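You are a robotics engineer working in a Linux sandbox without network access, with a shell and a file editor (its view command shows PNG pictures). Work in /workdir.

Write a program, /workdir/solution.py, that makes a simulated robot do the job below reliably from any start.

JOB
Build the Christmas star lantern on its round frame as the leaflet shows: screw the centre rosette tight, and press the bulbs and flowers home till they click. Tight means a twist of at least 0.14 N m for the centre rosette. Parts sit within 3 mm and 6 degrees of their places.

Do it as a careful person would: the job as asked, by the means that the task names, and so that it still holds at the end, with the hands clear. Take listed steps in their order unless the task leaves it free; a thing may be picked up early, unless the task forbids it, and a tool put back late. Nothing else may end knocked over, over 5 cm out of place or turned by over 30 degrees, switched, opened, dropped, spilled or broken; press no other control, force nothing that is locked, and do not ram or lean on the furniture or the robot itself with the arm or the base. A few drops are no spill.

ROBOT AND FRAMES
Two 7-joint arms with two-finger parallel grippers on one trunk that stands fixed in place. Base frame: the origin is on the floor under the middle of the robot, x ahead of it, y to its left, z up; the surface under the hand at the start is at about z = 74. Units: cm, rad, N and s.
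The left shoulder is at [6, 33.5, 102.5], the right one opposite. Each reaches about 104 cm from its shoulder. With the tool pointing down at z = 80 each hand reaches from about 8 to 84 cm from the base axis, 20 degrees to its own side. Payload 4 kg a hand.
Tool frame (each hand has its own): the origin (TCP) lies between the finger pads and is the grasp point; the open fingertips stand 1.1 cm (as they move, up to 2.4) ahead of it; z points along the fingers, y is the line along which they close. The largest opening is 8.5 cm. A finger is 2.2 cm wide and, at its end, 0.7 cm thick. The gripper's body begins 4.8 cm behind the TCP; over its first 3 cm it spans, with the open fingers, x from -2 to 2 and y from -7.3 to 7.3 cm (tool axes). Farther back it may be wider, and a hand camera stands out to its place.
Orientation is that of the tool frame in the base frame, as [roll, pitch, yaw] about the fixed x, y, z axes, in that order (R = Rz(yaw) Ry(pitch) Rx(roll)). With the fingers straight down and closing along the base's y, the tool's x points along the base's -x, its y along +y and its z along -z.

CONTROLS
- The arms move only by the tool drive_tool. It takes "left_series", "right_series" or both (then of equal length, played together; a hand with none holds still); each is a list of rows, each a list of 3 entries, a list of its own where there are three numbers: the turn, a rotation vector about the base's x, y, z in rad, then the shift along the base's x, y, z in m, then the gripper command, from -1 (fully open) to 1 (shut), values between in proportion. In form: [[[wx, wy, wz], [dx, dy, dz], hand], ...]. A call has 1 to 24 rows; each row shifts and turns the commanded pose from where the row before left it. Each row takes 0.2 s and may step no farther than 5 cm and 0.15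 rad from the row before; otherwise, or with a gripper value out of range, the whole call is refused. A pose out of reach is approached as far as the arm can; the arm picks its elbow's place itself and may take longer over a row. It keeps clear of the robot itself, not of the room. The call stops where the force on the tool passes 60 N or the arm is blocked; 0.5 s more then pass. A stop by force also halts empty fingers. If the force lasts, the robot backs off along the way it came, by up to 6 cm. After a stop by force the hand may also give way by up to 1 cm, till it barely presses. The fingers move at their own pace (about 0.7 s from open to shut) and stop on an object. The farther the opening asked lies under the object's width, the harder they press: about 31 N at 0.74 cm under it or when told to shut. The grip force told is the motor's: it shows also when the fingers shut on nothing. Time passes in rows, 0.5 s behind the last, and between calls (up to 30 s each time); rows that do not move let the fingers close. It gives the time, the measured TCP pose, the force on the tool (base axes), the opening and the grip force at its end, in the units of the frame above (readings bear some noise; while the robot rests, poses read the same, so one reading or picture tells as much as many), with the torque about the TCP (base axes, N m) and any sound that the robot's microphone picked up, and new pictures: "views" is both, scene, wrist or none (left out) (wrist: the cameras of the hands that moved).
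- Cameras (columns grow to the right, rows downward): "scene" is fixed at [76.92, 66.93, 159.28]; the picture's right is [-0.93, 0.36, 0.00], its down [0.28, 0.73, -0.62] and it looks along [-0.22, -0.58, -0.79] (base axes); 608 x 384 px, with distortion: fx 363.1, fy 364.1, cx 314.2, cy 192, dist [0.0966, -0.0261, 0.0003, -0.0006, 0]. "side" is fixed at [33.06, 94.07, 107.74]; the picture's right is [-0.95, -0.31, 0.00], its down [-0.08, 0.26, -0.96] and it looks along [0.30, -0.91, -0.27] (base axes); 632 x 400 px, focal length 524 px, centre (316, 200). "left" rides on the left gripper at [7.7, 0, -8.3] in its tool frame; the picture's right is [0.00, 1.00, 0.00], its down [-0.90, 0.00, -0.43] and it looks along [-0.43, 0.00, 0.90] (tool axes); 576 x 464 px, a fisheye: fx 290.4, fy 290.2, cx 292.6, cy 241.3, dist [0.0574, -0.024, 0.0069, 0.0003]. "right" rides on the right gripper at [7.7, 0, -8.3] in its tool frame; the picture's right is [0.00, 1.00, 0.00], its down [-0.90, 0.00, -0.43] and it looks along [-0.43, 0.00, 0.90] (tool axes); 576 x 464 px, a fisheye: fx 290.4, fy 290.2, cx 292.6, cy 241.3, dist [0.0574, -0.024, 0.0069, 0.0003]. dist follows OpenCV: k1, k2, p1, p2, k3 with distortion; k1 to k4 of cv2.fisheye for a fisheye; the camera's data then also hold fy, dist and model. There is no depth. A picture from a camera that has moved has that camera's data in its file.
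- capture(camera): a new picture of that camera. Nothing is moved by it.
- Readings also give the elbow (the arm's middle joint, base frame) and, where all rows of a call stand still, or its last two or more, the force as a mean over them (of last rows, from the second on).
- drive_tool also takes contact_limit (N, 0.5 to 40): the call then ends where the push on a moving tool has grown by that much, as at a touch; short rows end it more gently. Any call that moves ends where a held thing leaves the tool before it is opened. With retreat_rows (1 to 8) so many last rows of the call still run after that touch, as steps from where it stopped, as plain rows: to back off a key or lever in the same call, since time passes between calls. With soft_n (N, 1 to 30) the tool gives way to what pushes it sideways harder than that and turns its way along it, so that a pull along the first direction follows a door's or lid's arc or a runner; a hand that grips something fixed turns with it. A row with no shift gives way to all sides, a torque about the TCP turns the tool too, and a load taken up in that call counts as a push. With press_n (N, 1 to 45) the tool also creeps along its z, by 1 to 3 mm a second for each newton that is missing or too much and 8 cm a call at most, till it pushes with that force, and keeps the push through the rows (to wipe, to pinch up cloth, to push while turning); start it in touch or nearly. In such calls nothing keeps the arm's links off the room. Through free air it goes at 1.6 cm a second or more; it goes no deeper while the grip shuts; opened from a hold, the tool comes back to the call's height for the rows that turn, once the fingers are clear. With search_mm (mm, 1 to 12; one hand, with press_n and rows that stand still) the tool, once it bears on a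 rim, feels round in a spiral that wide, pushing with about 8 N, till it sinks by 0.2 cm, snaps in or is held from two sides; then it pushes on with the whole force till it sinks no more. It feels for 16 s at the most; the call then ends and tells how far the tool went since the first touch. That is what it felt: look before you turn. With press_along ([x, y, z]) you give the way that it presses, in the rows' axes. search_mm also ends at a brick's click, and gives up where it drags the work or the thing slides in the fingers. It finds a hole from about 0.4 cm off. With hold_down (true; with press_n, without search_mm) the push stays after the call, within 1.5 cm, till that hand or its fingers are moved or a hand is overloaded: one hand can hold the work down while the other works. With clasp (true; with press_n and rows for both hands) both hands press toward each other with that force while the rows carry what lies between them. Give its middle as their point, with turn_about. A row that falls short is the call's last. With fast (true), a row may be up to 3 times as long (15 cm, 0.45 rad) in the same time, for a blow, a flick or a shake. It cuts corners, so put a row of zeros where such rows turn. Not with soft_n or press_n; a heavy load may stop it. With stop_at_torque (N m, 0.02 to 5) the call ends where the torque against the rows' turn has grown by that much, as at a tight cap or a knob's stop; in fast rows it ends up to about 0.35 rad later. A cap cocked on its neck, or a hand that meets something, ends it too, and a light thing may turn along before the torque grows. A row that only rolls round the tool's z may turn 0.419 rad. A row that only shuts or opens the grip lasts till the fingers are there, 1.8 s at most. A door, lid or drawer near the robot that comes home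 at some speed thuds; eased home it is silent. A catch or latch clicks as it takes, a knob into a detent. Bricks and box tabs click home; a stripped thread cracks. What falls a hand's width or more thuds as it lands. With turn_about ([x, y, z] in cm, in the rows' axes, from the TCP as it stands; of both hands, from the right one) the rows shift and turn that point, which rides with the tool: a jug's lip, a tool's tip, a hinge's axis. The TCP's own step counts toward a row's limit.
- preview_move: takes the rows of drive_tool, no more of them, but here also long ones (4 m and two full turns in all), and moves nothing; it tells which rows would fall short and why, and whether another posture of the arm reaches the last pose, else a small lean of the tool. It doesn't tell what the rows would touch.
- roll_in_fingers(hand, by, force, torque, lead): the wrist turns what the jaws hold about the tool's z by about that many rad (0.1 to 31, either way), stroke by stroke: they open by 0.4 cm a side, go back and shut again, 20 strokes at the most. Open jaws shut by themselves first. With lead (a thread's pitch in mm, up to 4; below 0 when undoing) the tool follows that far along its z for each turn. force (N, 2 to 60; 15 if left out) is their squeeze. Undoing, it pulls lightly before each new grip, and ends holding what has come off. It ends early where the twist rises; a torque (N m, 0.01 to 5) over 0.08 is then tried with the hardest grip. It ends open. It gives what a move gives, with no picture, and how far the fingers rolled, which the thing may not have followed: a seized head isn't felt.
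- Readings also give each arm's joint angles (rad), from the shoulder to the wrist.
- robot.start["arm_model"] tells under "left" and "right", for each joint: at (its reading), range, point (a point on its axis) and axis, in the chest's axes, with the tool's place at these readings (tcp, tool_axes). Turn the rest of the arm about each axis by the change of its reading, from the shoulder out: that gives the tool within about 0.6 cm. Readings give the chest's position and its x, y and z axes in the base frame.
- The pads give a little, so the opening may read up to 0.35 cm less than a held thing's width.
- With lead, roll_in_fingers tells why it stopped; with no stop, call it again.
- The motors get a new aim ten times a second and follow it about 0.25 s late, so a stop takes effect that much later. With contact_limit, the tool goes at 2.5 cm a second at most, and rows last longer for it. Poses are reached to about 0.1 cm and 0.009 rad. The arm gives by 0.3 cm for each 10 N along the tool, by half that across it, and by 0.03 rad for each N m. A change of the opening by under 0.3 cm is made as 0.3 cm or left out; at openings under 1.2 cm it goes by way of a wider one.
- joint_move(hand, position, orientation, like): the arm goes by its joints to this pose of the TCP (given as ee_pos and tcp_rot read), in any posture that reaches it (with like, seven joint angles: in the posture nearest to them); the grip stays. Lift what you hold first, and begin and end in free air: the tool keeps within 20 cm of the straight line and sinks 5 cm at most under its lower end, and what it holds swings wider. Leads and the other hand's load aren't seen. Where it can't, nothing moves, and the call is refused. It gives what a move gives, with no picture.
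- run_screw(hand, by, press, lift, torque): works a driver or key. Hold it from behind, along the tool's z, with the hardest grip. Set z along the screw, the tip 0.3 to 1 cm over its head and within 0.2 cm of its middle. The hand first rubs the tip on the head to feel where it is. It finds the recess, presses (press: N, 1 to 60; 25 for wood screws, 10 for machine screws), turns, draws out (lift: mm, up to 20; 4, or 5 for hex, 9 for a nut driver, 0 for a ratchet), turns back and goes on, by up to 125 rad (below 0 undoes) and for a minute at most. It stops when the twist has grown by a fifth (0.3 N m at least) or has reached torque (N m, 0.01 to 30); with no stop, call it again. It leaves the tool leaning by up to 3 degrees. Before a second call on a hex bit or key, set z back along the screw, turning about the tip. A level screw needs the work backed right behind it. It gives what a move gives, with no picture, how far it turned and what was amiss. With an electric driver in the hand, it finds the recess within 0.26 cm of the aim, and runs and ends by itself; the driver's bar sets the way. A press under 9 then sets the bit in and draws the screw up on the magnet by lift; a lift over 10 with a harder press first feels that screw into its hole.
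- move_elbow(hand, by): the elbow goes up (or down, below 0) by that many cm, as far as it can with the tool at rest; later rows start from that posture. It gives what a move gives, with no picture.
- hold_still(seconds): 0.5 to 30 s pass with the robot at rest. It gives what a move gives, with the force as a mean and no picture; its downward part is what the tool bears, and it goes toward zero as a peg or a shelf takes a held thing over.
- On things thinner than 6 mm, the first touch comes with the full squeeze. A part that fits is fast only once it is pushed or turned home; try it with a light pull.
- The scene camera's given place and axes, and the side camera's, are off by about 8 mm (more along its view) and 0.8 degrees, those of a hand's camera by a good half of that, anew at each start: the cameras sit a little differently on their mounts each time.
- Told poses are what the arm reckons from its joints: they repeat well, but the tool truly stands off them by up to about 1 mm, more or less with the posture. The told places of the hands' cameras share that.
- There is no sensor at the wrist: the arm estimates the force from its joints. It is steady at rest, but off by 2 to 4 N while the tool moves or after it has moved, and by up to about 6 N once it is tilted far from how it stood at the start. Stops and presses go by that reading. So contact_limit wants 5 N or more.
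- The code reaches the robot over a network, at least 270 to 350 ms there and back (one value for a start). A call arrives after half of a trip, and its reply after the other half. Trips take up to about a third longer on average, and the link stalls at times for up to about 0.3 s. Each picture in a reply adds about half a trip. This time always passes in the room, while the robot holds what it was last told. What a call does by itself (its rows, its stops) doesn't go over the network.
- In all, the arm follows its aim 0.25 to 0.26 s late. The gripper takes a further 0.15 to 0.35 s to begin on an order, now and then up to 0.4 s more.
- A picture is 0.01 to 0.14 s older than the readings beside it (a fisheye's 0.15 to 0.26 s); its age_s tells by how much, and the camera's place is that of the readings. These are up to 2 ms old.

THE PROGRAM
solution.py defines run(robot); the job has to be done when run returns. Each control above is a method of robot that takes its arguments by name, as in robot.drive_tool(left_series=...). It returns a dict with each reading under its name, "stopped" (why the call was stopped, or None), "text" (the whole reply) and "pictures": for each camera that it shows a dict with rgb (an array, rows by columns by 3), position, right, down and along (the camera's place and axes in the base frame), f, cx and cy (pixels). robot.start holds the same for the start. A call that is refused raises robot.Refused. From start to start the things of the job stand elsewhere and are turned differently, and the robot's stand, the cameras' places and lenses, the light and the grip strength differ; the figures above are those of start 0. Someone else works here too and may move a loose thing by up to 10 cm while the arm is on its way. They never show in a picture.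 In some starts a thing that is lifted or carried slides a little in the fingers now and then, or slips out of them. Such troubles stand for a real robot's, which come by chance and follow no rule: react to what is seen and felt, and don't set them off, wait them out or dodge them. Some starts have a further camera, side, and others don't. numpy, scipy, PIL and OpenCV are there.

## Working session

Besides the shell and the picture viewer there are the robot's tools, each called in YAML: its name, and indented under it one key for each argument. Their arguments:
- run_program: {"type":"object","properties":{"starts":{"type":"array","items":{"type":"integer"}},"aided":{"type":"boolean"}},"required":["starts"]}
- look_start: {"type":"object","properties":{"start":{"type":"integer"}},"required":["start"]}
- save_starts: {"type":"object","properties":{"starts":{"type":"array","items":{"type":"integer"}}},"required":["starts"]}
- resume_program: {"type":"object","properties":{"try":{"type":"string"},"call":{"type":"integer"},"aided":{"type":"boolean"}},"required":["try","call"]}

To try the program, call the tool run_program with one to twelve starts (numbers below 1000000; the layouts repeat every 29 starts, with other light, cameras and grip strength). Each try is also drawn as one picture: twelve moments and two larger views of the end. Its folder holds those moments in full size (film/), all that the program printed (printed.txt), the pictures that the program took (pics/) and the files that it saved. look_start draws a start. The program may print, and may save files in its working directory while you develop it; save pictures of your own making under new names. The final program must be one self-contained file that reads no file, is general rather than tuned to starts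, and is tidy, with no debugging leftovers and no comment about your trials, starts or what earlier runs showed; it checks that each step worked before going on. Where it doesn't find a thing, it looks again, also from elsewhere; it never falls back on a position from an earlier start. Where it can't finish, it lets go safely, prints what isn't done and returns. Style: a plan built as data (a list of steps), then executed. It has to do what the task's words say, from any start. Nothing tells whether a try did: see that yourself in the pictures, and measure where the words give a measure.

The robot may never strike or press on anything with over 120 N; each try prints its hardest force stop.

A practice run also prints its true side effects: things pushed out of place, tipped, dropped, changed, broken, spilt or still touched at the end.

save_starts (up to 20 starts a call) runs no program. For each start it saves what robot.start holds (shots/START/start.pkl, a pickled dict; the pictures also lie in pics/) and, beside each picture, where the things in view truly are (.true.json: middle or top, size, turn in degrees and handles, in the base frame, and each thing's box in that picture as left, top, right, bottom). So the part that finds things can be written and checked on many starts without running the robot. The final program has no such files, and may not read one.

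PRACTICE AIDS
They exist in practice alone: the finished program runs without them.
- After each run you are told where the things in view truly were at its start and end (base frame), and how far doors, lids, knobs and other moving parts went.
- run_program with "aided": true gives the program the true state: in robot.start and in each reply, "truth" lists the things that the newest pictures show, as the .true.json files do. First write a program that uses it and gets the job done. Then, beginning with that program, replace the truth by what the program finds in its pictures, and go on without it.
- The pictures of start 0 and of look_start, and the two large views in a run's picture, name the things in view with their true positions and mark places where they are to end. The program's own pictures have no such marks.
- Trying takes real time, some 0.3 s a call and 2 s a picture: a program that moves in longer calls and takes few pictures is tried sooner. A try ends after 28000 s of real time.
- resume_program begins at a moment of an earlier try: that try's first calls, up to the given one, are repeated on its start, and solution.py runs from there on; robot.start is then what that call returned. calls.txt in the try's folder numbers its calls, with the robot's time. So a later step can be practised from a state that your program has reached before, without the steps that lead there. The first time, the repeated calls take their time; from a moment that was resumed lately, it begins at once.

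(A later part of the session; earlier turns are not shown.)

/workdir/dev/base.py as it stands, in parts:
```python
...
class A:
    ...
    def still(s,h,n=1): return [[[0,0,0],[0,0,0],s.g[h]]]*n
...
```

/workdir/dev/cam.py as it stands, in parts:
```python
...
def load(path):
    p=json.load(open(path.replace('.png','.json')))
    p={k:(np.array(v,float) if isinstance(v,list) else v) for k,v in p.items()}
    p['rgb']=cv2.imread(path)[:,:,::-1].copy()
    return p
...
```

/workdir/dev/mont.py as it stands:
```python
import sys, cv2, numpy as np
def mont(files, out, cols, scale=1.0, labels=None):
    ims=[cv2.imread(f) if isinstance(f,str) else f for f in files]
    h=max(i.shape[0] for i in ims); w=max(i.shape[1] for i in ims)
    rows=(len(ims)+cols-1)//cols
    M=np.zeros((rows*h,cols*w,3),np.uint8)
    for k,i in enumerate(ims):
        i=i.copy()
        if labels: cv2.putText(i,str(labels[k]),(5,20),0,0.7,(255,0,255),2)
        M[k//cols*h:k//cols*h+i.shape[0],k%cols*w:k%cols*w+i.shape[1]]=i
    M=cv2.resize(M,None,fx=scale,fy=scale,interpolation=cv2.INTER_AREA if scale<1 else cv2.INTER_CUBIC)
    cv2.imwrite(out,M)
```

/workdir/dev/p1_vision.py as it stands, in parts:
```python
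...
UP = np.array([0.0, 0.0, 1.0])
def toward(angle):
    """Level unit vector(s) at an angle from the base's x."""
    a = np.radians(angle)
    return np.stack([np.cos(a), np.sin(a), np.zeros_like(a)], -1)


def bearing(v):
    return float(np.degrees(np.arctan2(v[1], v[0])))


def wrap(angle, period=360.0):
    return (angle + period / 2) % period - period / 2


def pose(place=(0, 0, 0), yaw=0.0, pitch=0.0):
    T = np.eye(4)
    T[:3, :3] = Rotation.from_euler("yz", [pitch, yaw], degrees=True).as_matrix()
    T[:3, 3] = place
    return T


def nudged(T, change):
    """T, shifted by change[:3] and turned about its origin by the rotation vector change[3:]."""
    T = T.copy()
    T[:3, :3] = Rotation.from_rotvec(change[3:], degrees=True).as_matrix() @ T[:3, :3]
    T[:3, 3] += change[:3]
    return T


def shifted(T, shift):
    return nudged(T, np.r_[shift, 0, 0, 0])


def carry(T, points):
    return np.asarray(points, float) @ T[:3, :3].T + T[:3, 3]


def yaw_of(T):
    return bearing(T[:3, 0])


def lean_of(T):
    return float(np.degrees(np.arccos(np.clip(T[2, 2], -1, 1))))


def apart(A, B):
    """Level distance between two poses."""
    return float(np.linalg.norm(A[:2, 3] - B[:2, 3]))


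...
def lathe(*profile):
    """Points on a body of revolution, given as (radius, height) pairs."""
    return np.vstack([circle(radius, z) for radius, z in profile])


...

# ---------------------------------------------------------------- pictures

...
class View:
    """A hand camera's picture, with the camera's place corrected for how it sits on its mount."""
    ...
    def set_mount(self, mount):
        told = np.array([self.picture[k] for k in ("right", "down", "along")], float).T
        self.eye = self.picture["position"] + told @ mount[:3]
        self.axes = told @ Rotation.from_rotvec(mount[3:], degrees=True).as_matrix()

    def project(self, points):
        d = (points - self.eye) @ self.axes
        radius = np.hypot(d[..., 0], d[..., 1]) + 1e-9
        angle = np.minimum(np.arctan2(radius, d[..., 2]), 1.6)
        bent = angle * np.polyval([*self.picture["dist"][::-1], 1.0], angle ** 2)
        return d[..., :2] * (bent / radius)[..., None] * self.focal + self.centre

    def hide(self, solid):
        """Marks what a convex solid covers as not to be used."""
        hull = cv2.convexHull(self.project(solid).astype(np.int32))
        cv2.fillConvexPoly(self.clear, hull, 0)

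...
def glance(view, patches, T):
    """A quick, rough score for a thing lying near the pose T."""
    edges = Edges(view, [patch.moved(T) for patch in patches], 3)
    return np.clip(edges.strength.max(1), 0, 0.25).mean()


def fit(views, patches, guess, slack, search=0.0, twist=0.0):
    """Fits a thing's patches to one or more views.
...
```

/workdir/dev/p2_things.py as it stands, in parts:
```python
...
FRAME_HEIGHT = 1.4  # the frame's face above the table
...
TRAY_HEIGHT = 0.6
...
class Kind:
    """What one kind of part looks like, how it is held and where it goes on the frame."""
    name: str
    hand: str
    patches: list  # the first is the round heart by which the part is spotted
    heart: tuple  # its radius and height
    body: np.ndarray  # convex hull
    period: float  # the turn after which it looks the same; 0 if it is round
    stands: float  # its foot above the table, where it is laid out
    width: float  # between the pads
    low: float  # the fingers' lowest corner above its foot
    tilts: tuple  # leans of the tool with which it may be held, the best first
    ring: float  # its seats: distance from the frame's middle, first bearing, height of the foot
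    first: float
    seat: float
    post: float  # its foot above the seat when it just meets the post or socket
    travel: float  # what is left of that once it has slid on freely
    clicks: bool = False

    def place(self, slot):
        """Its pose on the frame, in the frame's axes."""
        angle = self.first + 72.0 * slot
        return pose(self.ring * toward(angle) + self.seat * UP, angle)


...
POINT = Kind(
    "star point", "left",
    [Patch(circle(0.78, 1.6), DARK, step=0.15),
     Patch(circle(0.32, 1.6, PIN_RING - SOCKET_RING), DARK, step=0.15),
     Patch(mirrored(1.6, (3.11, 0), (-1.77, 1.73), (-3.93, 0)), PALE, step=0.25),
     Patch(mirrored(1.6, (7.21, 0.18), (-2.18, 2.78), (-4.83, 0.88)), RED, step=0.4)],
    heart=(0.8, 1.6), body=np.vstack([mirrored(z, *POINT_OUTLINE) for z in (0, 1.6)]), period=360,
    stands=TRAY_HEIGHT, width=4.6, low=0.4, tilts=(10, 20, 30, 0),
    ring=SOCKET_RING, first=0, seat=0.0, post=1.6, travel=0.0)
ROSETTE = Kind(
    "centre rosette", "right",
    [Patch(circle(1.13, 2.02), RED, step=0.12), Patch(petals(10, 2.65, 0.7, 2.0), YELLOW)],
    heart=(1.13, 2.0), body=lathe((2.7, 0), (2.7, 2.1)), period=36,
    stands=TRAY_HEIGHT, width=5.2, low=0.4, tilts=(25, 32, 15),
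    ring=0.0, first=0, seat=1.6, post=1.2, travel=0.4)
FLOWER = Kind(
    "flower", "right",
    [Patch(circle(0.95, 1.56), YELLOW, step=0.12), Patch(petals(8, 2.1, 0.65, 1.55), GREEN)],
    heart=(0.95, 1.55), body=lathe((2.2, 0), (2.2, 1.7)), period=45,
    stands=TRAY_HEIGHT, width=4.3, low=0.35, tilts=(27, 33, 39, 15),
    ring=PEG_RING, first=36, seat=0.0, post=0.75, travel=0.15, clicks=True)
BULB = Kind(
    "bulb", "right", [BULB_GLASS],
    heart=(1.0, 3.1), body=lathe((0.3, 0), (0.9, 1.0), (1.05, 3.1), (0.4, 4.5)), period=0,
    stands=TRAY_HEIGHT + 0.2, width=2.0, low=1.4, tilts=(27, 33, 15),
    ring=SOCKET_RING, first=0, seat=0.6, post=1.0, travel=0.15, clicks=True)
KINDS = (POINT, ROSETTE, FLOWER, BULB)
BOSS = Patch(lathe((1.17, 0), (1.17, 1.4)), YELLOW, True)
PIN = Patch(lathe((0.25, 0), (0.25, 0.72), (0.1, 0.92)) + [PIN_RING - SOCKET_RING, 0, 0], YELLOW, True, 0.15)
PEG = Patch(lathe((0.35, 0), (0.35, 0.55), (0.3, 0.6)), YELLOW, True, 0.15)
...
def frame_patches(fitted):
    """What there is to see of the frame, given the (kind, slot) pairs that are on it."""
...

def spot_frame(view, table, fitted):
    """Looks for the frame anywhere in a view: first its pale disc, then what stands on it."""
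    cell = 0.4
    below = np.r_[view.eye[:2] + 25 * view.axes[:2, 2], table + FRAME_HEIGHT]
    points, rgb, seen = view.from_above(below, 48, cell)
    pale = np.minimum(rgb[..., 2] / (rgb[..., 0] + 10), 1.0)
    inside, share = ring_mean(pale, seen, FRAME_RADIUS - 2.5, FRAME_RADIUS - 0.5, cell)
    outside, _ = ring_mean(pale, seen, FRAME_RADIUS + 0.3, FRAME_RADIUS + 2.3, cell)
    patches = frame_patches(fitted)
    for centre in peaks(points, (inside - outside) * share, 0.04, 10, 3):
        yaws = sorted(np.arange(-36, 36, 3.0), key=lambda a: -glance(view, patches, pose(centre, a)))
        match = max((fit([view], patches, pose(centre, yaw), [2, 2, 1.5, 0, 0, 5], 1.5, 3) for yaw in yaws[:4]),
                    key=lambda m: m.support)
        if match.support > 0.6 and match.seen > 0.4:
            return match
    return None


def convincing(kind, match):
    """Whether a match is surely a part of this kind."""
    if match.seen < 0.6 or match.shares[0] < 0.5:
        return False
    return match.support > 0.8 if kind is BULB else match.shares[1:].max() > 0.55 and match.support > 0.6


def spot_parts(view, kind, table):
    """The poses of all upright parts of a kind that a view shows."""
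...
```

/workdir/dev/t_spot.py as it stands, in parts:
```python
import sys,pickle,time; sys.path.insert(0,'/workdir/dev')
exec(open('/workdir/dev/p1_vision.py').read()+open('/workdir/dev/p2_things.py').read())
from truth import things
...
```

View /workdir/dev/m1.png

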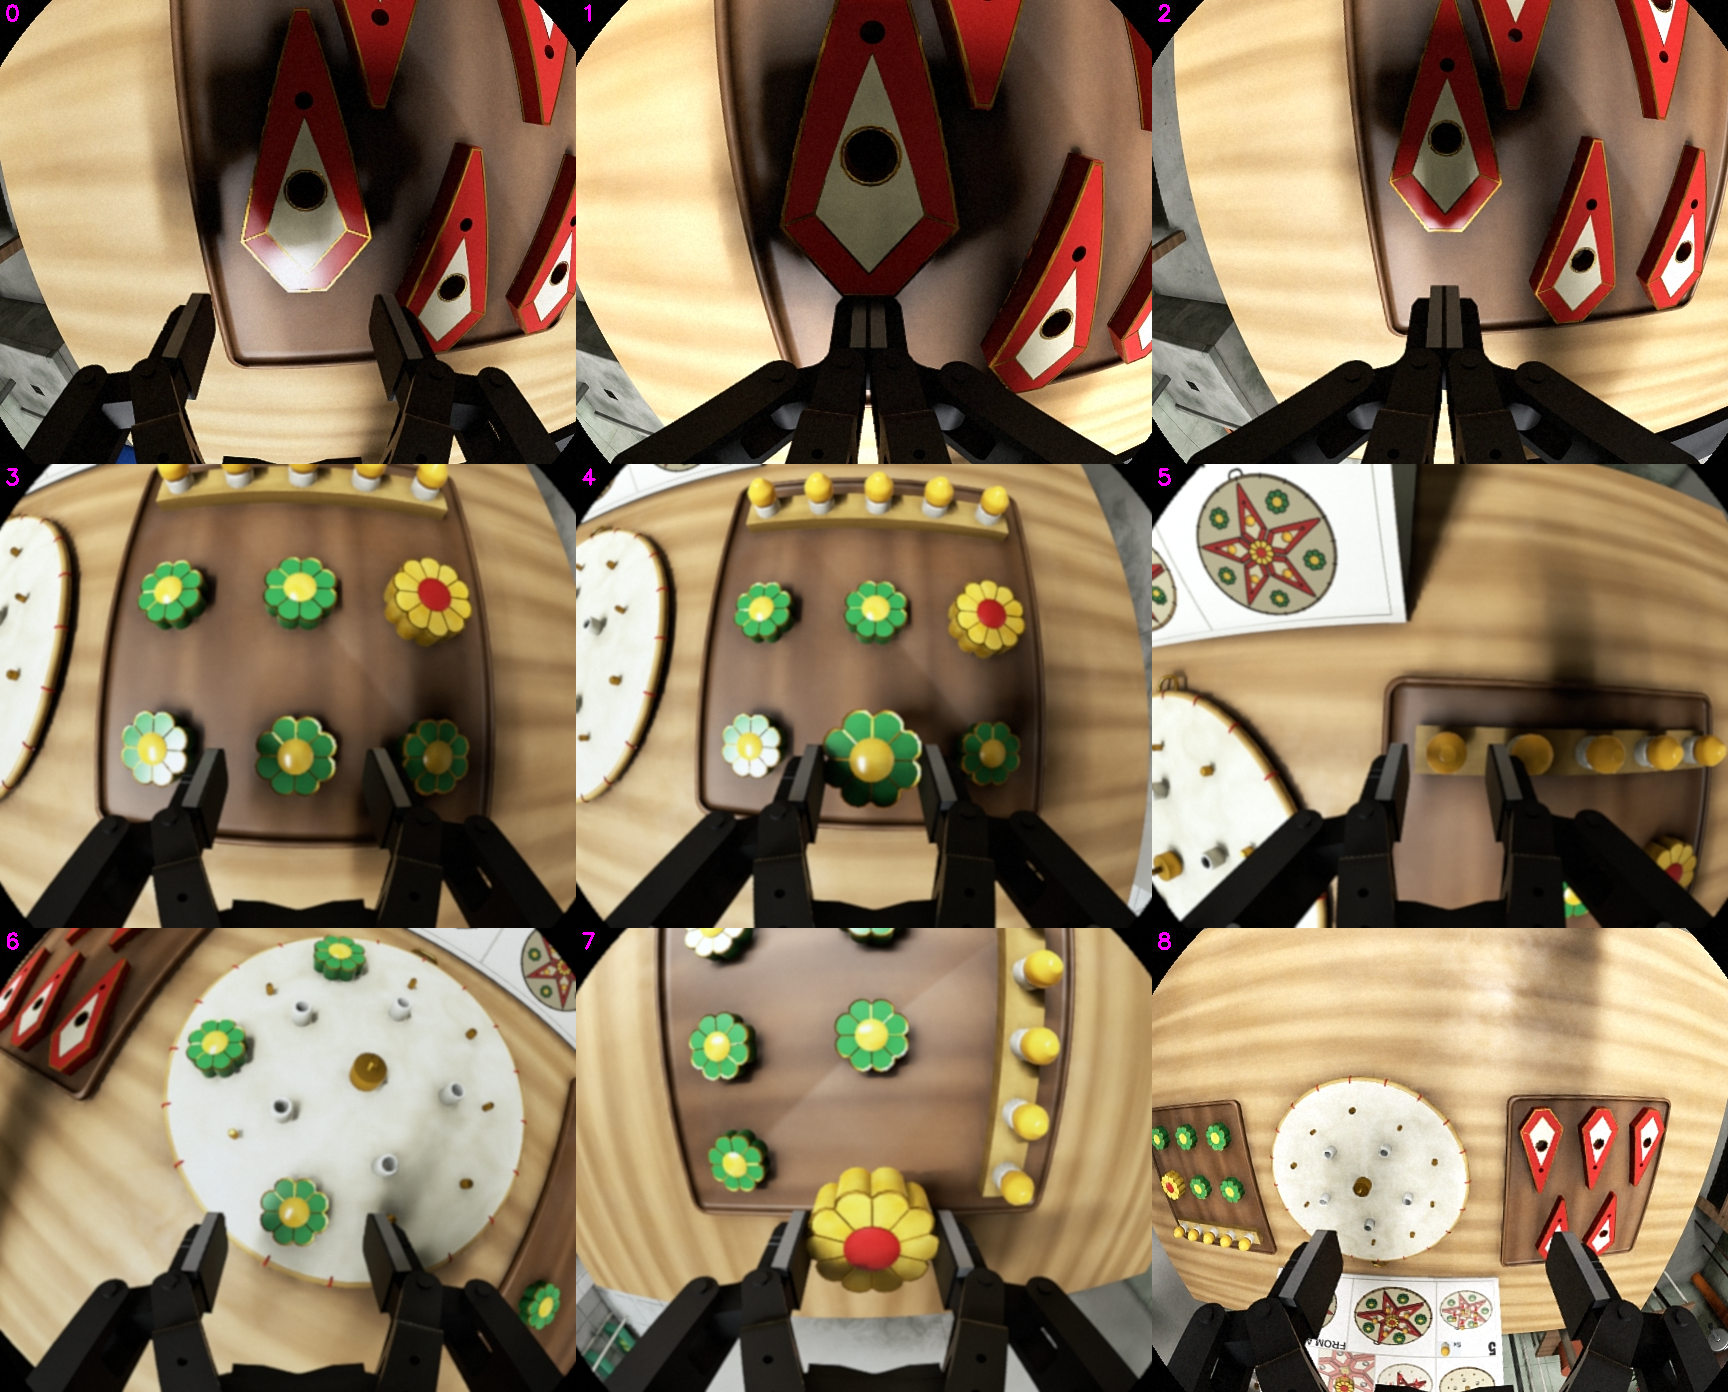

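```bash
cd /workdir; cat > dev/p3_arms.py <<'EOF'


# ---------------------------------------------------------------- the arms

SHOULDER = np.array([6.0, 33.5, 0.0])  # the left one, from the chest
WRIST = 31.0  # behind the TCP
REACH = 70.5  # how far the wrist goes from the shoulder with some room to spare
CAMERA = np.array([7.7, 0.0, -8.3])
GAZE = np.array([-0.27, 0.0, 0.963])  # the middle of what the fingers leave free of the picture
WIDEST = 8.5
FLIP = np.diag([1.0, -1.0, -1.0])


class Setback(Exception):
    """Something did not work out; the step may be tried again."""


class Slip(Setback):
    """The held part has left the fingers."""


def tool_pose(place, heading, tilt, roll=0.0):
    """The camera is on the side of the heading, and the fingers lean that way by the tilt."""
    T = pose(place)
    T[:3, :3] = Rotation.from_euler("xyz", [roll, -tilt, heading], degrees=True).as_matrix() @ FLIP
    return T


def tool_angles(T):
    return Rotation.from_matrix(T[:3, :3] @ FLIP).as_euler("xyz", degrees=True)[::-1] * [1, -1, 1]


def change_from(A, B):
    """The change by which A is nudged to B."""
    return np.r_[B[:3, 3] - A[:3, 3], Rotation.from_matrix(B[:3, :3] @ A[:3, :3].T).as_rotvec(degrees=True)]


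def close(A, B, distance, angle):
    change = change_from(A, B)
    return np.linalg.norm(change[:3]) < distance and np.linalg.norm(change[3:]) < angle


def box(xs, ys, zs):
    return np.stack(np.meshgrid(xs, ys, zs), -1).reshape(-1, 3)


def fingertips(opening):
    """How far the fingertips stand ahead of the TCP; they swing on links as they close."""
    return 5.715 * np.sqrt(1 - ((opening - 1) / 11.43) ** 2) - 3.213


def finger_solids(opening):
    """Convex pieces of the fingers and their links, in the tool's axes."""
    half, tip = opening / 2, fingertips(opening)
    pad = np.vstack([box([-1.15, 1.15], [half, half + 0.8], tip),
                     box([-1.2, 1.2], [half, half + 1.5], tip - 4.0)])
    link = np.vstack([box([-1.9, 1.9], [half - 0.3, half + 2.7], tip - 3.9),
                      box([-1.9, 1.9], [0.6, 7.3], -7.5)])
    return [solid * [1, side, 1] for solid in (pad, link) for side in (1, -1)]


class Hand:
    """One arm with its gripper and camera."""

    def __init__(self, robot, side):
        self.robot, self.side = robot, side
        self.outward = 1 if side == "left" else -1
        self.shoulder = robot.start["chest position"] + SHOULDER * [1, self.outward, 1]
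        self.mount = np.zeros(6)
        self.kind = None  # of the part that it holds
        self.held = None  # that part's pose in the tool's axes
        self.clicked = False
        self.parked = False
        self.read(robot.start)
        self.aim = self.tool
        self.asked = self.opening

    def read(self, reply):
        self.reply = reply
        self.tool = pose(reply[f"{self.side}_ee_pos"])
        self.tool[:3, :3] = Rotation.from_euler("xyz", reply[f"{self.side}_tcp_rot"]).as_matrix()
        self.opening = reply[f"{self.side}_gripper_width"]
        self.clicked |= any(sound in reply.get("text", "") for sound in ("snap", "click"))

    @property
    def part(self):
        """Where the held part is."""
        return self.tool @ self.held

    def angles(self, T, near=None):
        """Heading, tilt and roll, with the heading counted within the wrist's one turn of travel."""
        near = -40.0 * self.outward if near is None else near
        heading, tilt, roll = tool_angles(T)
        return np.array([near + wrap(heading - near), tilt, roll])

    def facing(self, place):
        """The heading from the shoulder to a place."""
        return bearing(place - self.shoulder)

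    def effort(self, T):
        """How awkward a pose of the tool is for the arm; infinite where it is out of reach."""
        stretch = np.linalg.norm(T[:3, 3] - WRIST * T[:3, 2] - self.shoulder)
        heading = self.angles(T)[0]
        if stretch > REACH or abs(heading + 40.0 * self.outward) > 160:
            return np.inf
        return (wrap(heading - self.facing(T[:3, 3])) / 70) ** 2 + (max(stretch - 66, 0) / 4) ** 2

    def lookout(self, spot, distance, turn=0.0, tilt=25.0):
        """A pose from which the camera sees a spot, leaning more than asked where reach needs it."""
        for tilt in np.arange(tilt, 56, 5):
            T = tool_pose(spot, self.facing(spot) + turn, tilt)
            T = shifted(T, -T[:3, :3] @ (CAMERA + distance * GAZE))
            if np.isfinite(self.effort(T)):
                return T
        return None

    def view(self, picture):
        view = View(picture, self.mount)
        for solid in finger_solids(self.opening):
            view.hide(carry(self.tool, solid))
        return view

    def look(self):
        return self.view(self.robot.capture(camera=self.side)["pictures"][self.side])

    def drive(self, moves, **options):
        """Plays (turn, shift) rows; tells whether they all ran."""
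        command = float(np.clip(1 - 2 * self.asked / WIDEST, -1, 1))
        rows = [[[float(v) for v in turn], [float(v) for v in shift], command] for turn, shift in moves]
        self.parked = False
        for first in range(0, len(rows), 24):
            self.read(self.robot.drive_tool(**{f"{self.side}_series": rows[first:first + 24]}, **options))
            stopped = self.reply["stopped"]
            if stopped or "press_n" in options:
                self.aim = self.tool
            if self.kind and ("left the tool" in (stopped or "") or self.opening < 0.4 * self.kind.width):
                self.aim = self.tool
                raise Slip(f"the {self.kind.name} slipped from the fingers")
            if stopped:
                return False
        return True

    def rest(self, rows, **options):
        return self.drive([(np.zeros(3), np.zeros(3))] * rows, **options)

    def path(self, goals, step):
        """Rows that lead through some poses and then stand still."""
        wound = -self.outward * (np.degrees(self.reply[f"{self.side}_joint angles"][6]) + 40)
        here, angles, moves = self.aim, self.angles(self.aim, wound), []
        for goal in goals:
            start, shift, turn = here[:3, 3], goal[:3, 3] - here[:3, 3], self.angles(goal) - angles
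            n = int(np.ceil(max(np.linalg.norm(shift) / step, np.abs(turn).sum() / 8, 1)))
            for share in np.arange(1, n + 1) / n:
                there = tool_pose(start + share * shift, *(angles + share * turn))
                change = change_from(here, there)
                moves.append((np.radians(change[3:]), change[:3] / 100))
                here = there
            angles = angles + turn
        return moves + [(np.zeros(3), np.zeros(3))]

    def go(self, *goals):
        """Moves through free air."""
        ran = self.drive(self.path(goals, 4.0))
        if not ran or not close(self.tool, goals[-1], 0.6, 3):
            self.aim = self.tool
            raise Setback(f"the {self.side} arm fell short ({self.reply['stopped'] or 'out of reach'})")
        self.aim = nudged(goals[-1], 0.5 * change_from(goals[-1], self.tool))

    def travel(self, goal, height):
        """Goes to a pose by a way on which the TCP is at least so high while it moves across."""
        ends = [shifted(T, max(height - T[2, 3], 0) * UP) for T in (self.aim, goal)]
        self.go(*ends, goal)

    def rise(self, by):
        self.go(shifted(self.aim, by * UP))

    def feel(self, goal, step=0.4):
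        """Moves slowly to a pose or till it touches something; tells whether it got there."""
        if self.drive(self.path([goal], step), contact_limit=8):
            self.aim = goal
        return not self.reply["stopped"]

    def press(self, force, **options):
        self.rest(10, press_n=force, press_along=[0, 0, -1], **options)

    def open(self, opening):
        self.kind = self.held = None
        self.asked = min(opening, WIDEST)
        self.rest(3)

    def shut(self):
        self.asked = 0.0
        self.rest(3)
EOF
cat > dev/t_mask.py <<'EOF'
import sys,pickle,time; sys.path.insert(0,'/workdir/dev')
exec(''.join(open(f'/workdir/dev/{p}.py').read() for p in ('p1_vision','p2_things','p3_arms')))
from cam import load
from mont import mont
cal=np.load('/workdir/dev/cal1.npy'); M={'left':cal[11:17],'right':cal[17:23]}
print(M)
d=pickle.load(open('/workdir/shots/0/start.pkl','rb'))
for s in ('left','right'): print([ (j['range'],j['at'],j['axis']) for j in d['arm_model'][s]['joints']] if 'joints' in d['arm_model'][s] else d['arm_model'][s])
print([k for k in d])
f=[('007','010_left',6.5),('007','020_left',0),('008','026_right',6),('008','031_right',4.29),('008','087_right',3.4),('008','000_left',8.5)]
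ims=[]
for r,n,w in f:
    p=load(f'/workdir/runs/{r}_start0/pics/{n}.png'); side=n[4:]
    B=np.array([p['right'],p['down'],p['along']]).T; C=np.array([[0,1,0],[-0.903,0,-0.429],[-0.429,0,0.903]]).T
    T=np.eye(4); T[:3,:3]=B@C.T; T[:3,3]=p['position']-T[:3,:3]@CAMERA
    v=View(p,M[side])
    for s in finger_solids(w): v.hide(carry(T,s))
    im=np.clip(p['rgb'][:,:,::-1].astype(float)**0.7*5.3,0,255).astype(np.uint8)
    cs,_=cv2.findContours(1-v.clear,cv2.RETR_LIST,cv2.CHAIN_APPROX_NONE); cv2.drawContours(im,cs,-1,(255,0,255),1)
    ims.append(im[200:])
mont(ims,'/workdir/dev/m1.png',3)
EOF
python dev/t_mask.py
```

```text
{'left': array([-0.07314898, -0.34941935,  0.75054493, -0.20496484,  0.25425667,
       -0.08968458]), 'right': array([-0.1707278 ,  0.03437689,  0.09965427,  0.47115598,  0.18264198,
       -0.06241807])}
{'at': [-0.07505, 0.5414, -0.73164, 1.30882, 0.35308, 1.42105, 2.50263], 'range': [[-3.05433, 3.05433], [-2.19911, 2.19911], [-3.05433, 3.05433], [0.03491, 2.53073], [-3.05433, 3.05433], [-2.04204, 2.04204], [-3.05433, 3.05433]], 'point': [[6.0, 33.0, -12.84], [5.96, 33.54, 0.0], [16.72, 34.98, 18.03], [27.21, 35.3, 36.28], [43.46, 22.56, 33.4], [51.88, 16.32, 31.83], [51.85, 16.27, 15.08]], 'axis': [[0.0, 0.0, -1.0], [-0.075, 0.9972, 0.0], [0.5139, 0.0387, 0.857], [0.5151, 0.785, -0.3443], [0.7957, -0.5872, -0.1485], [0.5935, 0.8048, -0.0026], [-0.001, -0.0024, -1.0]], 'slides': [False, False, False, False, False, False, False], 'tcp': [51.84, 16.23, 0.88], 'tool_axes': [[-1.0, -0.0035, 0.001], [-0.0035, 1.0, -0.0024], [-0.001, -0.0024, -1.0]]}
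{'at': [-0.46234, 0.59044, -1.09834, 1.57656, 0.53913, 1.30795, 2.43299], 'range': [[-3.05433, 3.05433], [-2.19911, 2.19911], [-3.05433, 3.05433], [0.03491, 2.53073], [-3.05433, 3.05433], [-2.04204, 2.04204], [-3.05433, 3.05433]], 'point': [[6.0, -33.0, -12.84], [5.76, -33.48, 0.0], [15.96, -39.28, 17.48], [26.15, -44.03, 35.27], [41.13, -30.44, 30.2], [48.88, -23.75, 27.47], [48.89, -23.72, 10.72]], 'axis': [[0.0, 0.0, 1.0], [0.4461, 0.895, 0.0], [-0.4983, 0.2484, -0.8307], [-0.459, 0.7372, 0.4958], [-0.7327, -0.6297, 0.2581], [-0.6519, 0.7583, -0.0003], [-0.0015, -0.0009, 1.0]], 'slides': [False, False, False, False, False, False, False], 'tcp': [48.91, -23.71, -3.48], 'tool_axes': [[-1.0, -0.0014, -0.0015], [-0.0014, 1.0, 0.0009], [0.0015, 0.0009, -1.0]]}
['stopped', 'text', 'time_s', 'left_ee_pos', 'left_tcp_rot', 'left_ft_force', 'left_moment', 'left_gripper_width', 'left_grip_force', 'left_joint angles', 'left_elbow', 'right_ee_pos', 'right_tcp_rot', 'right_ft_force', 'right_moment', 'right_gripper_width', 'right_grip_force', 'right_joint angles', 'right_elbow', 'chest position', 'chest axes', 'pictures', 'arm_model']
```

View /workdir/dev/m1.png

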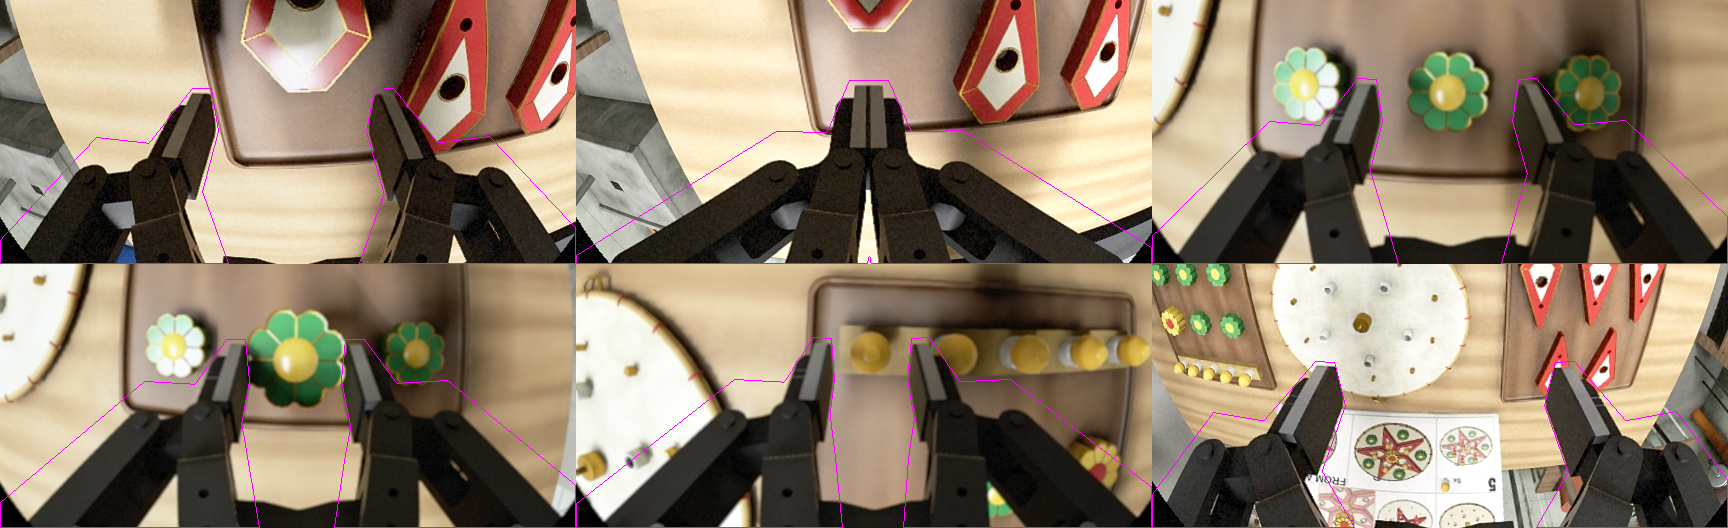

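```bash
cd /workdir; python - <<'EOF'
import re
p='dev/p3_arms.py'; s=open(p).read()
s=s.replace("""    link = np.vstack([box([-1.9, 1.9], [half - 0.3, half + 2.7], tip - 3.9),
                      box([-1.9, 1.9], [0.6, 7.3], -7.5)])
    return [solid * [1, side, 1] for solid in (pad, link) for side in (1, -1)]
""","""    link = np.vstack([box([-1.4, 1.4], [half, half + 2.7], tip - 4.0), box([-1.9, 1.9], [0.8, 7.3], -7.5)])
    palm = box([-2, 2], [0, 3], [-5.6, -7.5])
    return [solid * [1, side, 1] for solid in (pad, link, palm) for side in (1, -1)]
""")
open(p,'w').write(s)
p='dev/p2_things.py'; s=open(p).read()
s=s.replace("""    low: float  # the fingers' lowest corner above its foot
    tilts: tuple  # leans of the tool with which it may be held, the best first
""","""    waist: tuple  # the point that the fingers' middle line passes through
    low: float  # the fingers' lowest corner above its foot
    turns: np.ndarray  # headings of the tool, from its x, with which the pads lie well
    tilts: tuple  # leans of the tool with which it may be held, the best first
""")
s=s.replace("""    clicks: bool = False
""","""    clicks: bool = False
    carried: float = 6.0  # its foot above the table, to pass over all that is there by then
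""")
s=s.replace("stands=TRAY_HEIGHT, width=4.6, low=0.4, tilts=(10, 20, 30, 0),","stands=TRAY_HEIGHT, width=4.7, waist=(1.1, 0, 1.0), low=0.35, turns=np.array([0, 180]),\n    tilts=(15, 22, 30, 5),")
s=s.replace("stands=TRAY_HEIGHT, width=5.2, low=0.4, tilts=(25, 32, 15),","stands=TRAY_HEIGHT, width=5.1, waist=(0, 0, 1.3), low=0.4, turns=np.arange(0, 360, 36),\n    tilts=(20, 27, 34),")
s=s.replace("stands=TRAY_HEIGHT, width=4.3, low=0.35, tilts=(27, 33, 39, 15),","stands=TRAY_HEIGHT, width=4.1, waist=(0, 0, 1.0), low=0.35, turns=np.arange(22.5, 360, 45),\n    tilts=(22, 28, 34, 40),")
s=s.replace("stands=TRAY_HEIGHT + 0.2, width=2.0, low=1.4, tilts=(27, 33, 15),","stands=TRAY_HEIGHT + 0.2, width=2.0, waist=(0, 0, 2.7), low=1.4, turns=np.arange(0, 360, 15),\n    tilts=(20, 27, 34),")
s=s.replace("post=1.0, travel=0.15, clicks=True)","post=1.0, travel=0.15, clicks=True, carried=7.3)")
s=s.replace('''def spot_frame(view, table, fitted):
    """Looks for the frame anywhere in a view: first its pale disc, then what stands on it."""''','''def frame_solids(fitted):
    """Convex pieces of all that stands on the frame, in its axes."""
    solids = [BOSS.points, lathe((0.3, 0), (0.3, 2.8))]
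    for slot in range(5):
        solids += [carry(POINT.place(slot), PIN.points), carry(FLOWER.place(slot), PEG.points),
                   carry(POINT.place(slot), lathe((0.75, 0), (0.75, 1.6)))]
    return solids + [carry(kind.place(slot), kind.body) for kind, slot in fitted]


def spot_frame(view, table, fitted, about=0.0):
    """Looks for the frame anywhere in a view: first its pale disc, then what stands on it."""''')
s=s.replace("sorted(np.arange(-36, 36, 3.0), key","sorted(about + np.arange(-36, 36, 3.0), key")
open(p,'w').write(s)
EOF
cat > dev/p4_job.py <<'EOF'


# ---------------------------------------------------------------- the job

TABLE = 74.0  # a first guess; the pictures refine it
SPARE = 1.4  # how much wider than a part the fingers open around it
TWIST = 0.3  # N m for the rosette, well over the 0.14 that counts as tight
PITCH = 1.0  # mm
ATTEMPTS = 6

# Sights of the frame that tell how a camera sits on its mount: distance, turn, tilt.
SIGHTS = ((30, 0, 25), (21, 50, 25), (24, 0, 48), (21, -50, 25), (19, 0, 5))
# Where a hand looks for parts: cm ahead of the frame and out to its own side.
LOOKOUTS = ((-2, 30), (0, 0), (8, 32), (-14, 30), (-2, 46), (0, 15), (-20, 5), (12, 12))


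def grip(kind, turn, tilt):
    """The tool's pose in the axes of a part that it holds."""
    T = tool_pose(kind.waist, turn, tilt)
    lean = np.radians(tilt)
    beyond = (kind.waist[2] - kind.low - 1.1 * abs(np.sin(lean))) / np.cos(lean)
    return shifted(T, (beyond - fingertips(kind.width)) * T[:3, 2])


def clearance(T, opening, solids):
    """The least level gap between the open fingers, coming down to a pose, and some convex solids."""
    half, tip = opening / 2, fingertips(opening)
    fingers = carry(T, box([-1.1, 0, 1.1], [-half - 0.9, -half, half, half + 0.9], [tip, tip - 1.5]))
    gap = 2.0
    for solid in solids:
        low = fingers[fingers[:, 2] < solid[:, 2].max() + 0.1, :2]
        if len(low) and np.linalg.norm(solid[:, :2] - T[:2, 3], axis=1).min() < 10:
            hull = cv2.convexHull(solid[:, :2].astype(np.float32))
            gap = min(gap, *(-cv2.pointPolygonTest(hull, (float(x), float(y)), True) for x, y in low))
    return gap


class Builder:
    """Knows where the frame is and what is on it, and does the steps of the plan."""

    def __init__(self, robot):
        self.robot = robot
        self.hands = {side: Hand(robot, side) for side in ("left", "right")}
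        self.frame = None
        self.table = TABLE
        self.fitted = set()
        self.stray = None  # where a part was last seen to go astray

    # ---- the hands

    def park(self, hand):
        if not hand.parked:
            hand.travel(tool_pose([38, 42 * hand.outward, self.table + 24], 40 * hand.outward, 10),
                        self.table + 16)
            hand.parked = True

    def use(self, side):
        """One hand works at a time; the other waits at its own side."""
        self.park(self.hands["right" if side == "left" else "left"])
        return self.hands[side]

    def look_at(self, hand, spot, distance, turn=0.0, tilt=25.0):
        T = hand.lookout(np.asarray(spot, float), distance, turn, tilt)
        if T is None:
            return None
        hand.travel(T, self.table + 11)
        return hand.look()

    # ---- the frame

    def find_frame(self, side):
        """Looks for the frame from where it was last seen, and then from all along the table."""
        hand = self.use(side)
        spots = [(60, y * hand.outward, self.table) for y in (10, -10, 30)]
        about = 0.0
        if self.frame is not None:
            spots, about = [self.frame[:3, 3]] + spots, yaw_of(self.frame)
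        for spot in spots:
            view = self.look_at(hand, spot, 32)
            if view and hand.kind:
                view.hide(carry(hand.part, hand.kind.body))
            match = view and spot_frame(view, self.table, self.fitted, about)
            if match:
                self.frame = match.pose
                note("frame", self.frame, support=match.support)
                return
        raise Setback("the frame was not found")

    def follow_frame(self, view):
        """Refits the frame to a close view; tells whether it is still about where it was."""
        patches = frame_patches(self.fitted)
        match = fit([view], patches, self.frame, [1, 1, 0.1, 0, 0, 3], 0.8, 2)
        note("follow", match.pose, support=match.support, seen=match.seen, moved=change_from(self.frame, match.pose))
        if match.support < 0.55 or match.seen < 0.2:
            return False
        self.frame = match.pose
        self.frame[2, 3] = self.table + FRAME_HEIGHT
        return True

    def calibrate(self, side):
        """Finds how a hand's camera sits on its mount, from sights of the frame all round."""
        hand = self.use(side)
        self.find_frame(side)
        patches = frame_patches(self.fitted)
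        views = [self.look_at(hand, self.frame[:3, 3], *sight) for sight in SIGHTS]
        views = [view for view in views if view]

        def misfit(values):
            frame, misses = nudged(self.frame, values[6:] * [1, 1, 1, 0, 0, 1]), []
            for view, (points, pixels, normals) in marks:
                view.set_mount(values[:6])
                misses.append(np.sum((view.project(carry(frame, points)) - pixels) * normals, 1))
            return np.hstack([*misses, values * np.repeat([2.0, 0.1], 6)])

        for search in (1.6, 0.3, 0.0):
            matches = [fit([view], patches, self.frame, [1, 1, 1, 1, 1, 2], search, 2) for view in views]
            marks = [(view, match.marks) for view, match in zip(views, matches) if match.support > 0.55]
            if len(marks) < 4:
                raise Setback("the frame was not seen well enough")
            solved = least_squares(misfit, np.r_[hand.mount, np.zeros(6)], loss="soft_l1", f_scale=0.5)
            error = np.median(np.abs(misfit(solved.x)))
            if error > 1.0:
                raise Setback("the sights of the frame do not agree")
            hand.mount, self.frame = solved.x[:6], nudged(self.frame, solved.x[6:] * [1, 1, 1, 0, 0, 1])
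            for view in views:
                view.set_mount(hand.mount)
            note("calibrate", self.frame, mount=hand.mount, error=error, support=[m.support for m in matches])
        self.table = self.frame[2, 3] - FRAME_HEIGHT

    def seat(self, kind, slot):
        return self.frame @ kind.place(slot)

    def solids(self):
        return [carry(self.frame, solid) for solid in frame_solids(self.fitted)]

    # ---- taking a part

    def holding(self, hand, kind, slot, held):
        """The spin of a part on its seat that suits the arm best, and the arm's effort then."""
        spins = np.arange(0, 360, kind.period or 15)
        efforts = [hand.effort(self.seat(kind, slot) @ pose(yaw=spin) @ np.linalg.inv(held)) for spin in spins]
        return spins[np.argmin(efforts)], min(efforts)

    def best_grip(self, hand, kind, slot, part, solids):
        """The cost of the best way to take a part, and the tool's pose in the part's axes for it."""
        ways = []
        for rank, tilt in enumerate(kind.tilts):
            for turn in kind.turns:
                way = grip(kind, turn, tilt)
                cost = 0.4 * rank + hand.effort(part @ way)
                if cost < 9:
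                    cost += self.holding(hand, kind, slot, np.linalg.inv(way))[1]
                    cost += 8 * max(0.5 - clearance(part @ way, kind.width + SPARE, solids), 0)
                    ways.append((cost, way))
        return min(ways, key=lambda w: w[0], default=(np.inf, None))

    def search(self, kind, slot):
        """Looks for loose parts of a kind; gives the hand, the view, the best part and its grip."""
        other = "right" if kind.hand == "left" else "left"
        for side in (kind.hand, other):
            hand = self.use(side)
            spots = [self.frame[:3, 3] + [ahead, out * hand.outward, 0] for ahead, out in LOOKOUTS]
            if self.stray is not None:
                spots.insert(0, self.stray)
            for spot in spots:
                view = self.look_at(hand, [*spot[:2], self.table], 26)
                if view is None:
                    continue
                for solid in self.solids():
                    view.hide(solid)
                parts = spot_parts(view, kind, self.table)
                bodies = [carry(part, kind.body) for part in parts]
                choices = [(*self.best_grip(hand, kind, slot, part, self.solids() + bodies[:k] + bodies[k + 1:]), part)
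                           for k, part in enumerate(parts)]
                for cost, _, part in choices:
                    note("spotted", part, cost=cost)
                cost, way, part = min(choices, key=lambda c: c[0], default=(np.inf, None, None))
                if np.isfinite(cost):
                    self.stray = None
                    return hand, view, part, way
        raise Setback(f"no loose {kind.name} was found")

    def take(self, kind, slot):
        hand, far, part, way = self.search(kind, slot)
        hand.asked = kind.width + SPARE
        above = shifted(part @ way, 4.5 * UP - 1.5 * toward(tool_angles(part @ way)[0]))
        hand.travel(above, self.table + 10)
        near = hand.look()
        turning = 8 if kind.period else 0
        match = fit([near], kind.patches, part, [1, 1, 0.1, 0, 0, turning], 1.0, turning / 2)
        note("near", match.pose, support=match.support, seen=match.seen, shares=match.shares)
        if not convincing(kind, match):
            self.stray = part[:3, 3]
            raise Setback(f"the {kind.name} is no longer where it was seen")
        match = fit([far, near], kind.patches, match.pose, [1, 1, 0.6, 0, 0, turning])
        part = match.pose
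        note("both", part, support=match.support)
        for level in self.table + np.array([kind.stands, 0, FRAME_HEIGHT]):
            if abs(part[2, 3] - level) < 0.3:
                part = fit([near], kind.patches, shifted(part, (level - part[2, 3]) * UP),
                           [1, 1, 0, 0, 0, turning]).pose
                break
        goal = part @ way
        hand.go(shifted(goal, 3.0 * UP))
        if not hand.feel(goal, 0.5) and hand.tool[2, 3] > goal[2, 3] + 0.4:
            raise Setback(f"something is in the fingers' way at the {kind.name}")
        before = hand.tool
        hand.shut()
        note("shut", part, opening=hand.opening, off=change_from(goal, before), tilt=tool_angles(goal))
        if abs(hand.opening - kind.width) > 0.7:
            raise Setback(f"the fingers missed the {kind.name}")
        hand.kind, hand.held = kind, np.linalg.inv(before) @ part
        hand.rise(self.table + kind.carried - part[2, 3])
        return hand

    # ---- fitting it

    def follow_held(self, hand, view):
        """Refits the held part, which may have slid in the fingers."""
        kind = hand.kind
        turning = 6 if kind.period else 0
        match = fit([view], kind.patches, hand.part, [0.5, 0.5, 0.15, 0, 0, turning], 0.4, turning / 2)
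        note("held", match.pose, support=match.support, seen=match.seen, shares=match.shares,
             moved=change_from(hand.part, match.pose), opening=hand.opening)
        if convincing(kind, match):
            hand.held = np.linalg.inv(hand.tool) @ match.pose
        view.hide(carry(hand.part, kind.body))

    def insert(self, hand, slot):
        kind = hand.kind
        spin, _ = self.holding(hand, kind, slot, hand.held)

        def over(height):
            return shifted(self.seat(kind, slot) @ pose(yaw=spin), height * UP) @ np.linalg.inv(hand.held)

        def gap():
            return hand.part[2, 3] - self.seat(kind, slot)[2, 3]

        high = self.table + kind.carried - self.seat(kind, slot)[2, 3]
        hand.go(shifted(over(high), -6 * toward(tool_angles(over(high))[0])))
        view = hand.look()
        self.follow_held(hand, view)
        if not self.follow_frame(view):
            self.find_frame(hand.side)
            raise Setback("the frame has moved")
        hand.go(over(high), over(kind.post + 0.7))
        self.follow_held(hand, hand.look())
        hand.go(over(kind.post + 0.5))
        hand.clicked = False
        note("hover", hand.part, off=change_from(self.seat(kind, slot) @ pose(yaw=spin), hand.part))
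        hand.feel(over(-0.1), 0.25)
        note("felt", hand.part, gap=gap(), hand=hand)
        if gap() > (kind.post + kind.travel) / 2:
            hand.press(20 if kind.clicks else 9, search_mm=4)
            note("searched", hand.part, gap=gap(), hand=hand)
        for force in (22, 30, 38):
            if kind.clicks and not hand.clicked:
                hand.press(force)
                note("pressed", hand.part, gap=gap(), hand=hand)
        if kind.clicks and not hand.clicked or gap() > (kind.post + kind.travel) / 2:
            raise Setback(f"the {kind.name} did not go home")

    def let_go(self, hand):
        hand.open(hand.opening + SPARE)
        hand.rise(5)

    def sits(self, view, kind, slot):
        """Whether a view shows a part on its seat."""
        seat = self.seat(kind, slot)
        if kind in (ROSETTE, FLOWER):
            seat = seat @ pose(yaw=max(np.arange(0, kind.period, 5),
                                       key=lambda a: glance(view, kind.patches, seat @ pose(yaw=a))))
        match = fit([view], kind.patches, seat, [0.5, 0.5, 0.3, 3, 3, 5], 0.3)
        note("sits", match.pose, support=match.support, seen=match.seen, shares=match.shares,
             off=change_from(seat, match.pose))
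        return convincing(kind, match) and apart(match.pose, seat) < 0.3

    def mount(self, kind, slot):
        """Takes a part and fits it."""
        hand = next((hand for hand in self.hands.values() if hand.kind is kind), None) or self.take(kind, slot)
        self.insert(hand, slot)
        self.let_go(hand)
        view = self.look_at(hand, self.seat(kind, slot)[:3, 3], 19)
        self.fitted.add((kind, slot))
        self.follow_frame(view)
        if not self.sits(view, kind, slot):
            self.fitted.discard((kind, slot))
            self.stray = self.seat(kind, slot)[:3, 3]
            raise Setback(f"the {kind.name} does not sit right")

    def tighten(self):
        """Screws the rosette down with whichever hand can stand upright over it."""
        def upright(hand):
            return self.seat(ROSETTE, 0) @ grip(ROSETTE, hand.facing(self.frame[:3, 3]) - yaw_of(self.frame), 0)

        hand = self.use(min(self.hands.values(), key=lambda h: h.effort(upright(h))).side)
        view = self.look_at(hand, self.frame[:3, 3], 21)
        if not self.follow_frame(view):
            self.find_frame(hand.side)
            raise Setback("the frame has moved")
        hand.asked = ROSETTE.width + SPARE + 0.3
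        goal = shifted(upright(hand), (ROSETTE.travel + 0.1) * UP)
        hand.travel(shifted(goal, 3 * UP), self.table + 10)
        if not hand.feel(goal, 0.5):
            raise Setback("something is in the fingers' way at the rosette")
        for _ in range(8):
            hand.read(self.robot.roll_in_fingers(hand=hand.side, by=2 * np.pi, force=15, torque=TWIST, lead=PITCH))
            hand.aim = hand.tool
            note("roll", hand.tool, hand=hand)
            if "twist" in (hand.reply["stopped"] or ""):
                break
        else:
            raise Setback("the rosette does not tighten")
        hand.read(self.robot.roll_in_fingers(hand=hand.side, by=1.0, force=15, torque=TWIST, lead=PITCH))
        hand.aim = hand.tool
        note("roll", hand.tool, hand=hand)
        hand.open(ROSETTE.width + SPARE)
        hand.rise(6)
        view = self.look_at(hand, self.frame[:3, 3], 19)
        self.follow_frame(view)
        self.sits(view, ROSETTE, 0)

    # ---- when things go wrong

    def recover(self, setback):
        """Gets the hands back into free air."""
        for hand in self.hands.values():
            if isinstance(setback, Slip) and hand.kind:
                self.stray = hand.part[:3, 3]
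                hand.open(hand.kind.width + SPARE)
            elif not hand.kind and hand.asked == 0:
                hand.open(hand.opening + SPARE)
            if not hand.parked:
                hand.rise(max(self.table + 10 - hand.tool[2, 3], 0))

    def clear_hands(self):
        for hand in self.hands.values():
            self.park(hand)


PLAN = [
    ("set the left camera", Builder.calibrate, "left"),
    ("set the right camera", Builder.calibrate, "right"),
    *[(f"lay star point {slot + 1}", Builder.mount, POINT, slot) for slot in range(5)],
    ("set the rosette on its stud", Builder.mount, ROSETTE, 0),
    ("screw the rosette tight", Builder.tighten),
    *[(f"press flower {slot + 1} home", Builder.mount, FLOWER, slot) for slot in range(5)],
    *[(f"press bulb {slot + 1} home", Builder.mount, BULB, slot) for slot in range(5)],
    ("take the hands away", Builder.clear_hands),
]


def run(robot):
    builder = Builder(robot)
    for number, (title, action, *arguments) in enumerate(PLAN):
        for _ in range(ATTEMPTS):
            try:
                action(builder, *arguments)
                print("done:", title)
                break
            except Setback as setback:
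                print(f"{title}: {setback}")
                builder.recover(setback)
        else:
            builder.clear_hands()
            print("not done:", "; ".join(step[0] for step in PLAN[number:]))
            return
EOF
cat > dev/p9_debug.py <<'EOF'


_log = open("log.txt", "w")
_state = {"n": 0, "t": 0.0}
def _fmt(v):
    if isinstance(v, Hand):
        r = v.reply
        extra = [x for x in r.get('text', '').split('\n') if x and not x.startswith(('left_', 'right_', 'chest', 'time_s', 'left joints', 'right joints', 'truth'))]
        return f"F{r.get(v.side + '_mean force', r[v.side + '_ft_force'])} w{v.opening} {np.round(tool_angles(v.tool), 1)} {' | '.join(extra)[:330]}"
    if isinstance(v, str): return v
    return np.array2string(np.round(np.asarray(v, float), 2), separator=' ', max_line_width=300, suppress_small=True)
def note(tag, T=None, **k):
    s = f"  [{_state['n']}] {tag} " + ("" if T is None else f"{_fmt(T[:3, 3])} y{yaw_of(T):.1f} l{lean_of(T):.1f} ") + " ".join(f"{a}={_fmt(b)}" for a, b in k.items())
    _log.write(s + "\n"); _log.flush()
import builtins, time as _time
def print(*a):
    s = " ".join(str(x) for x in a)
    _log.write(f"[{_state['n']} t{_state['t']:.0f} cpu{_time.process_time():.0f}] " + s + "\n"); _log.flush()
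    if not s.startswith("done:") or "hands away" in s: builtins.print(s)
class _Spy:
    def __init__(s, r): s._r = r; s.start = r.start; s.Refused = r.Refused
    def __getattr__(s, name):
        f = getattr(s._r, name)
        def g(**k):
            _state['n'] += 1
            out = f(**k)
            _state['t'] = out.get('time_s', _state['t'])
            if 'heard' in out.get('text', ''): note('heard ' + [x for x in out['text'].split('\n') if 'heard' in x][0])
            if out.get('stopped'): note('stopped ' + out['stopped'])
            if 'truth' in out and out['truth']:
                _truth.write(f"{_state['n']} " + repr(out['truth']) + "\n"); _truth.flush()
            return out
        return g
_truth = open("truth.txt", "w")
_run = run
def run(robot):
    _run(_Spy(robot))
EOF
cat > dev/build.sh <<'EOF'
#!/bin/sh
cd /workdir; cat dev/p1_vision.py dev/p2_things.py dev/p3_arms.py dev/p4_job.py dev/p9_debug.py > solution.py; python -m py_compile solution.py && wc -l solution.py
EOF
chmod +x dev/build.sh; dev/build.sh
```

```text
1038 solution.py
```

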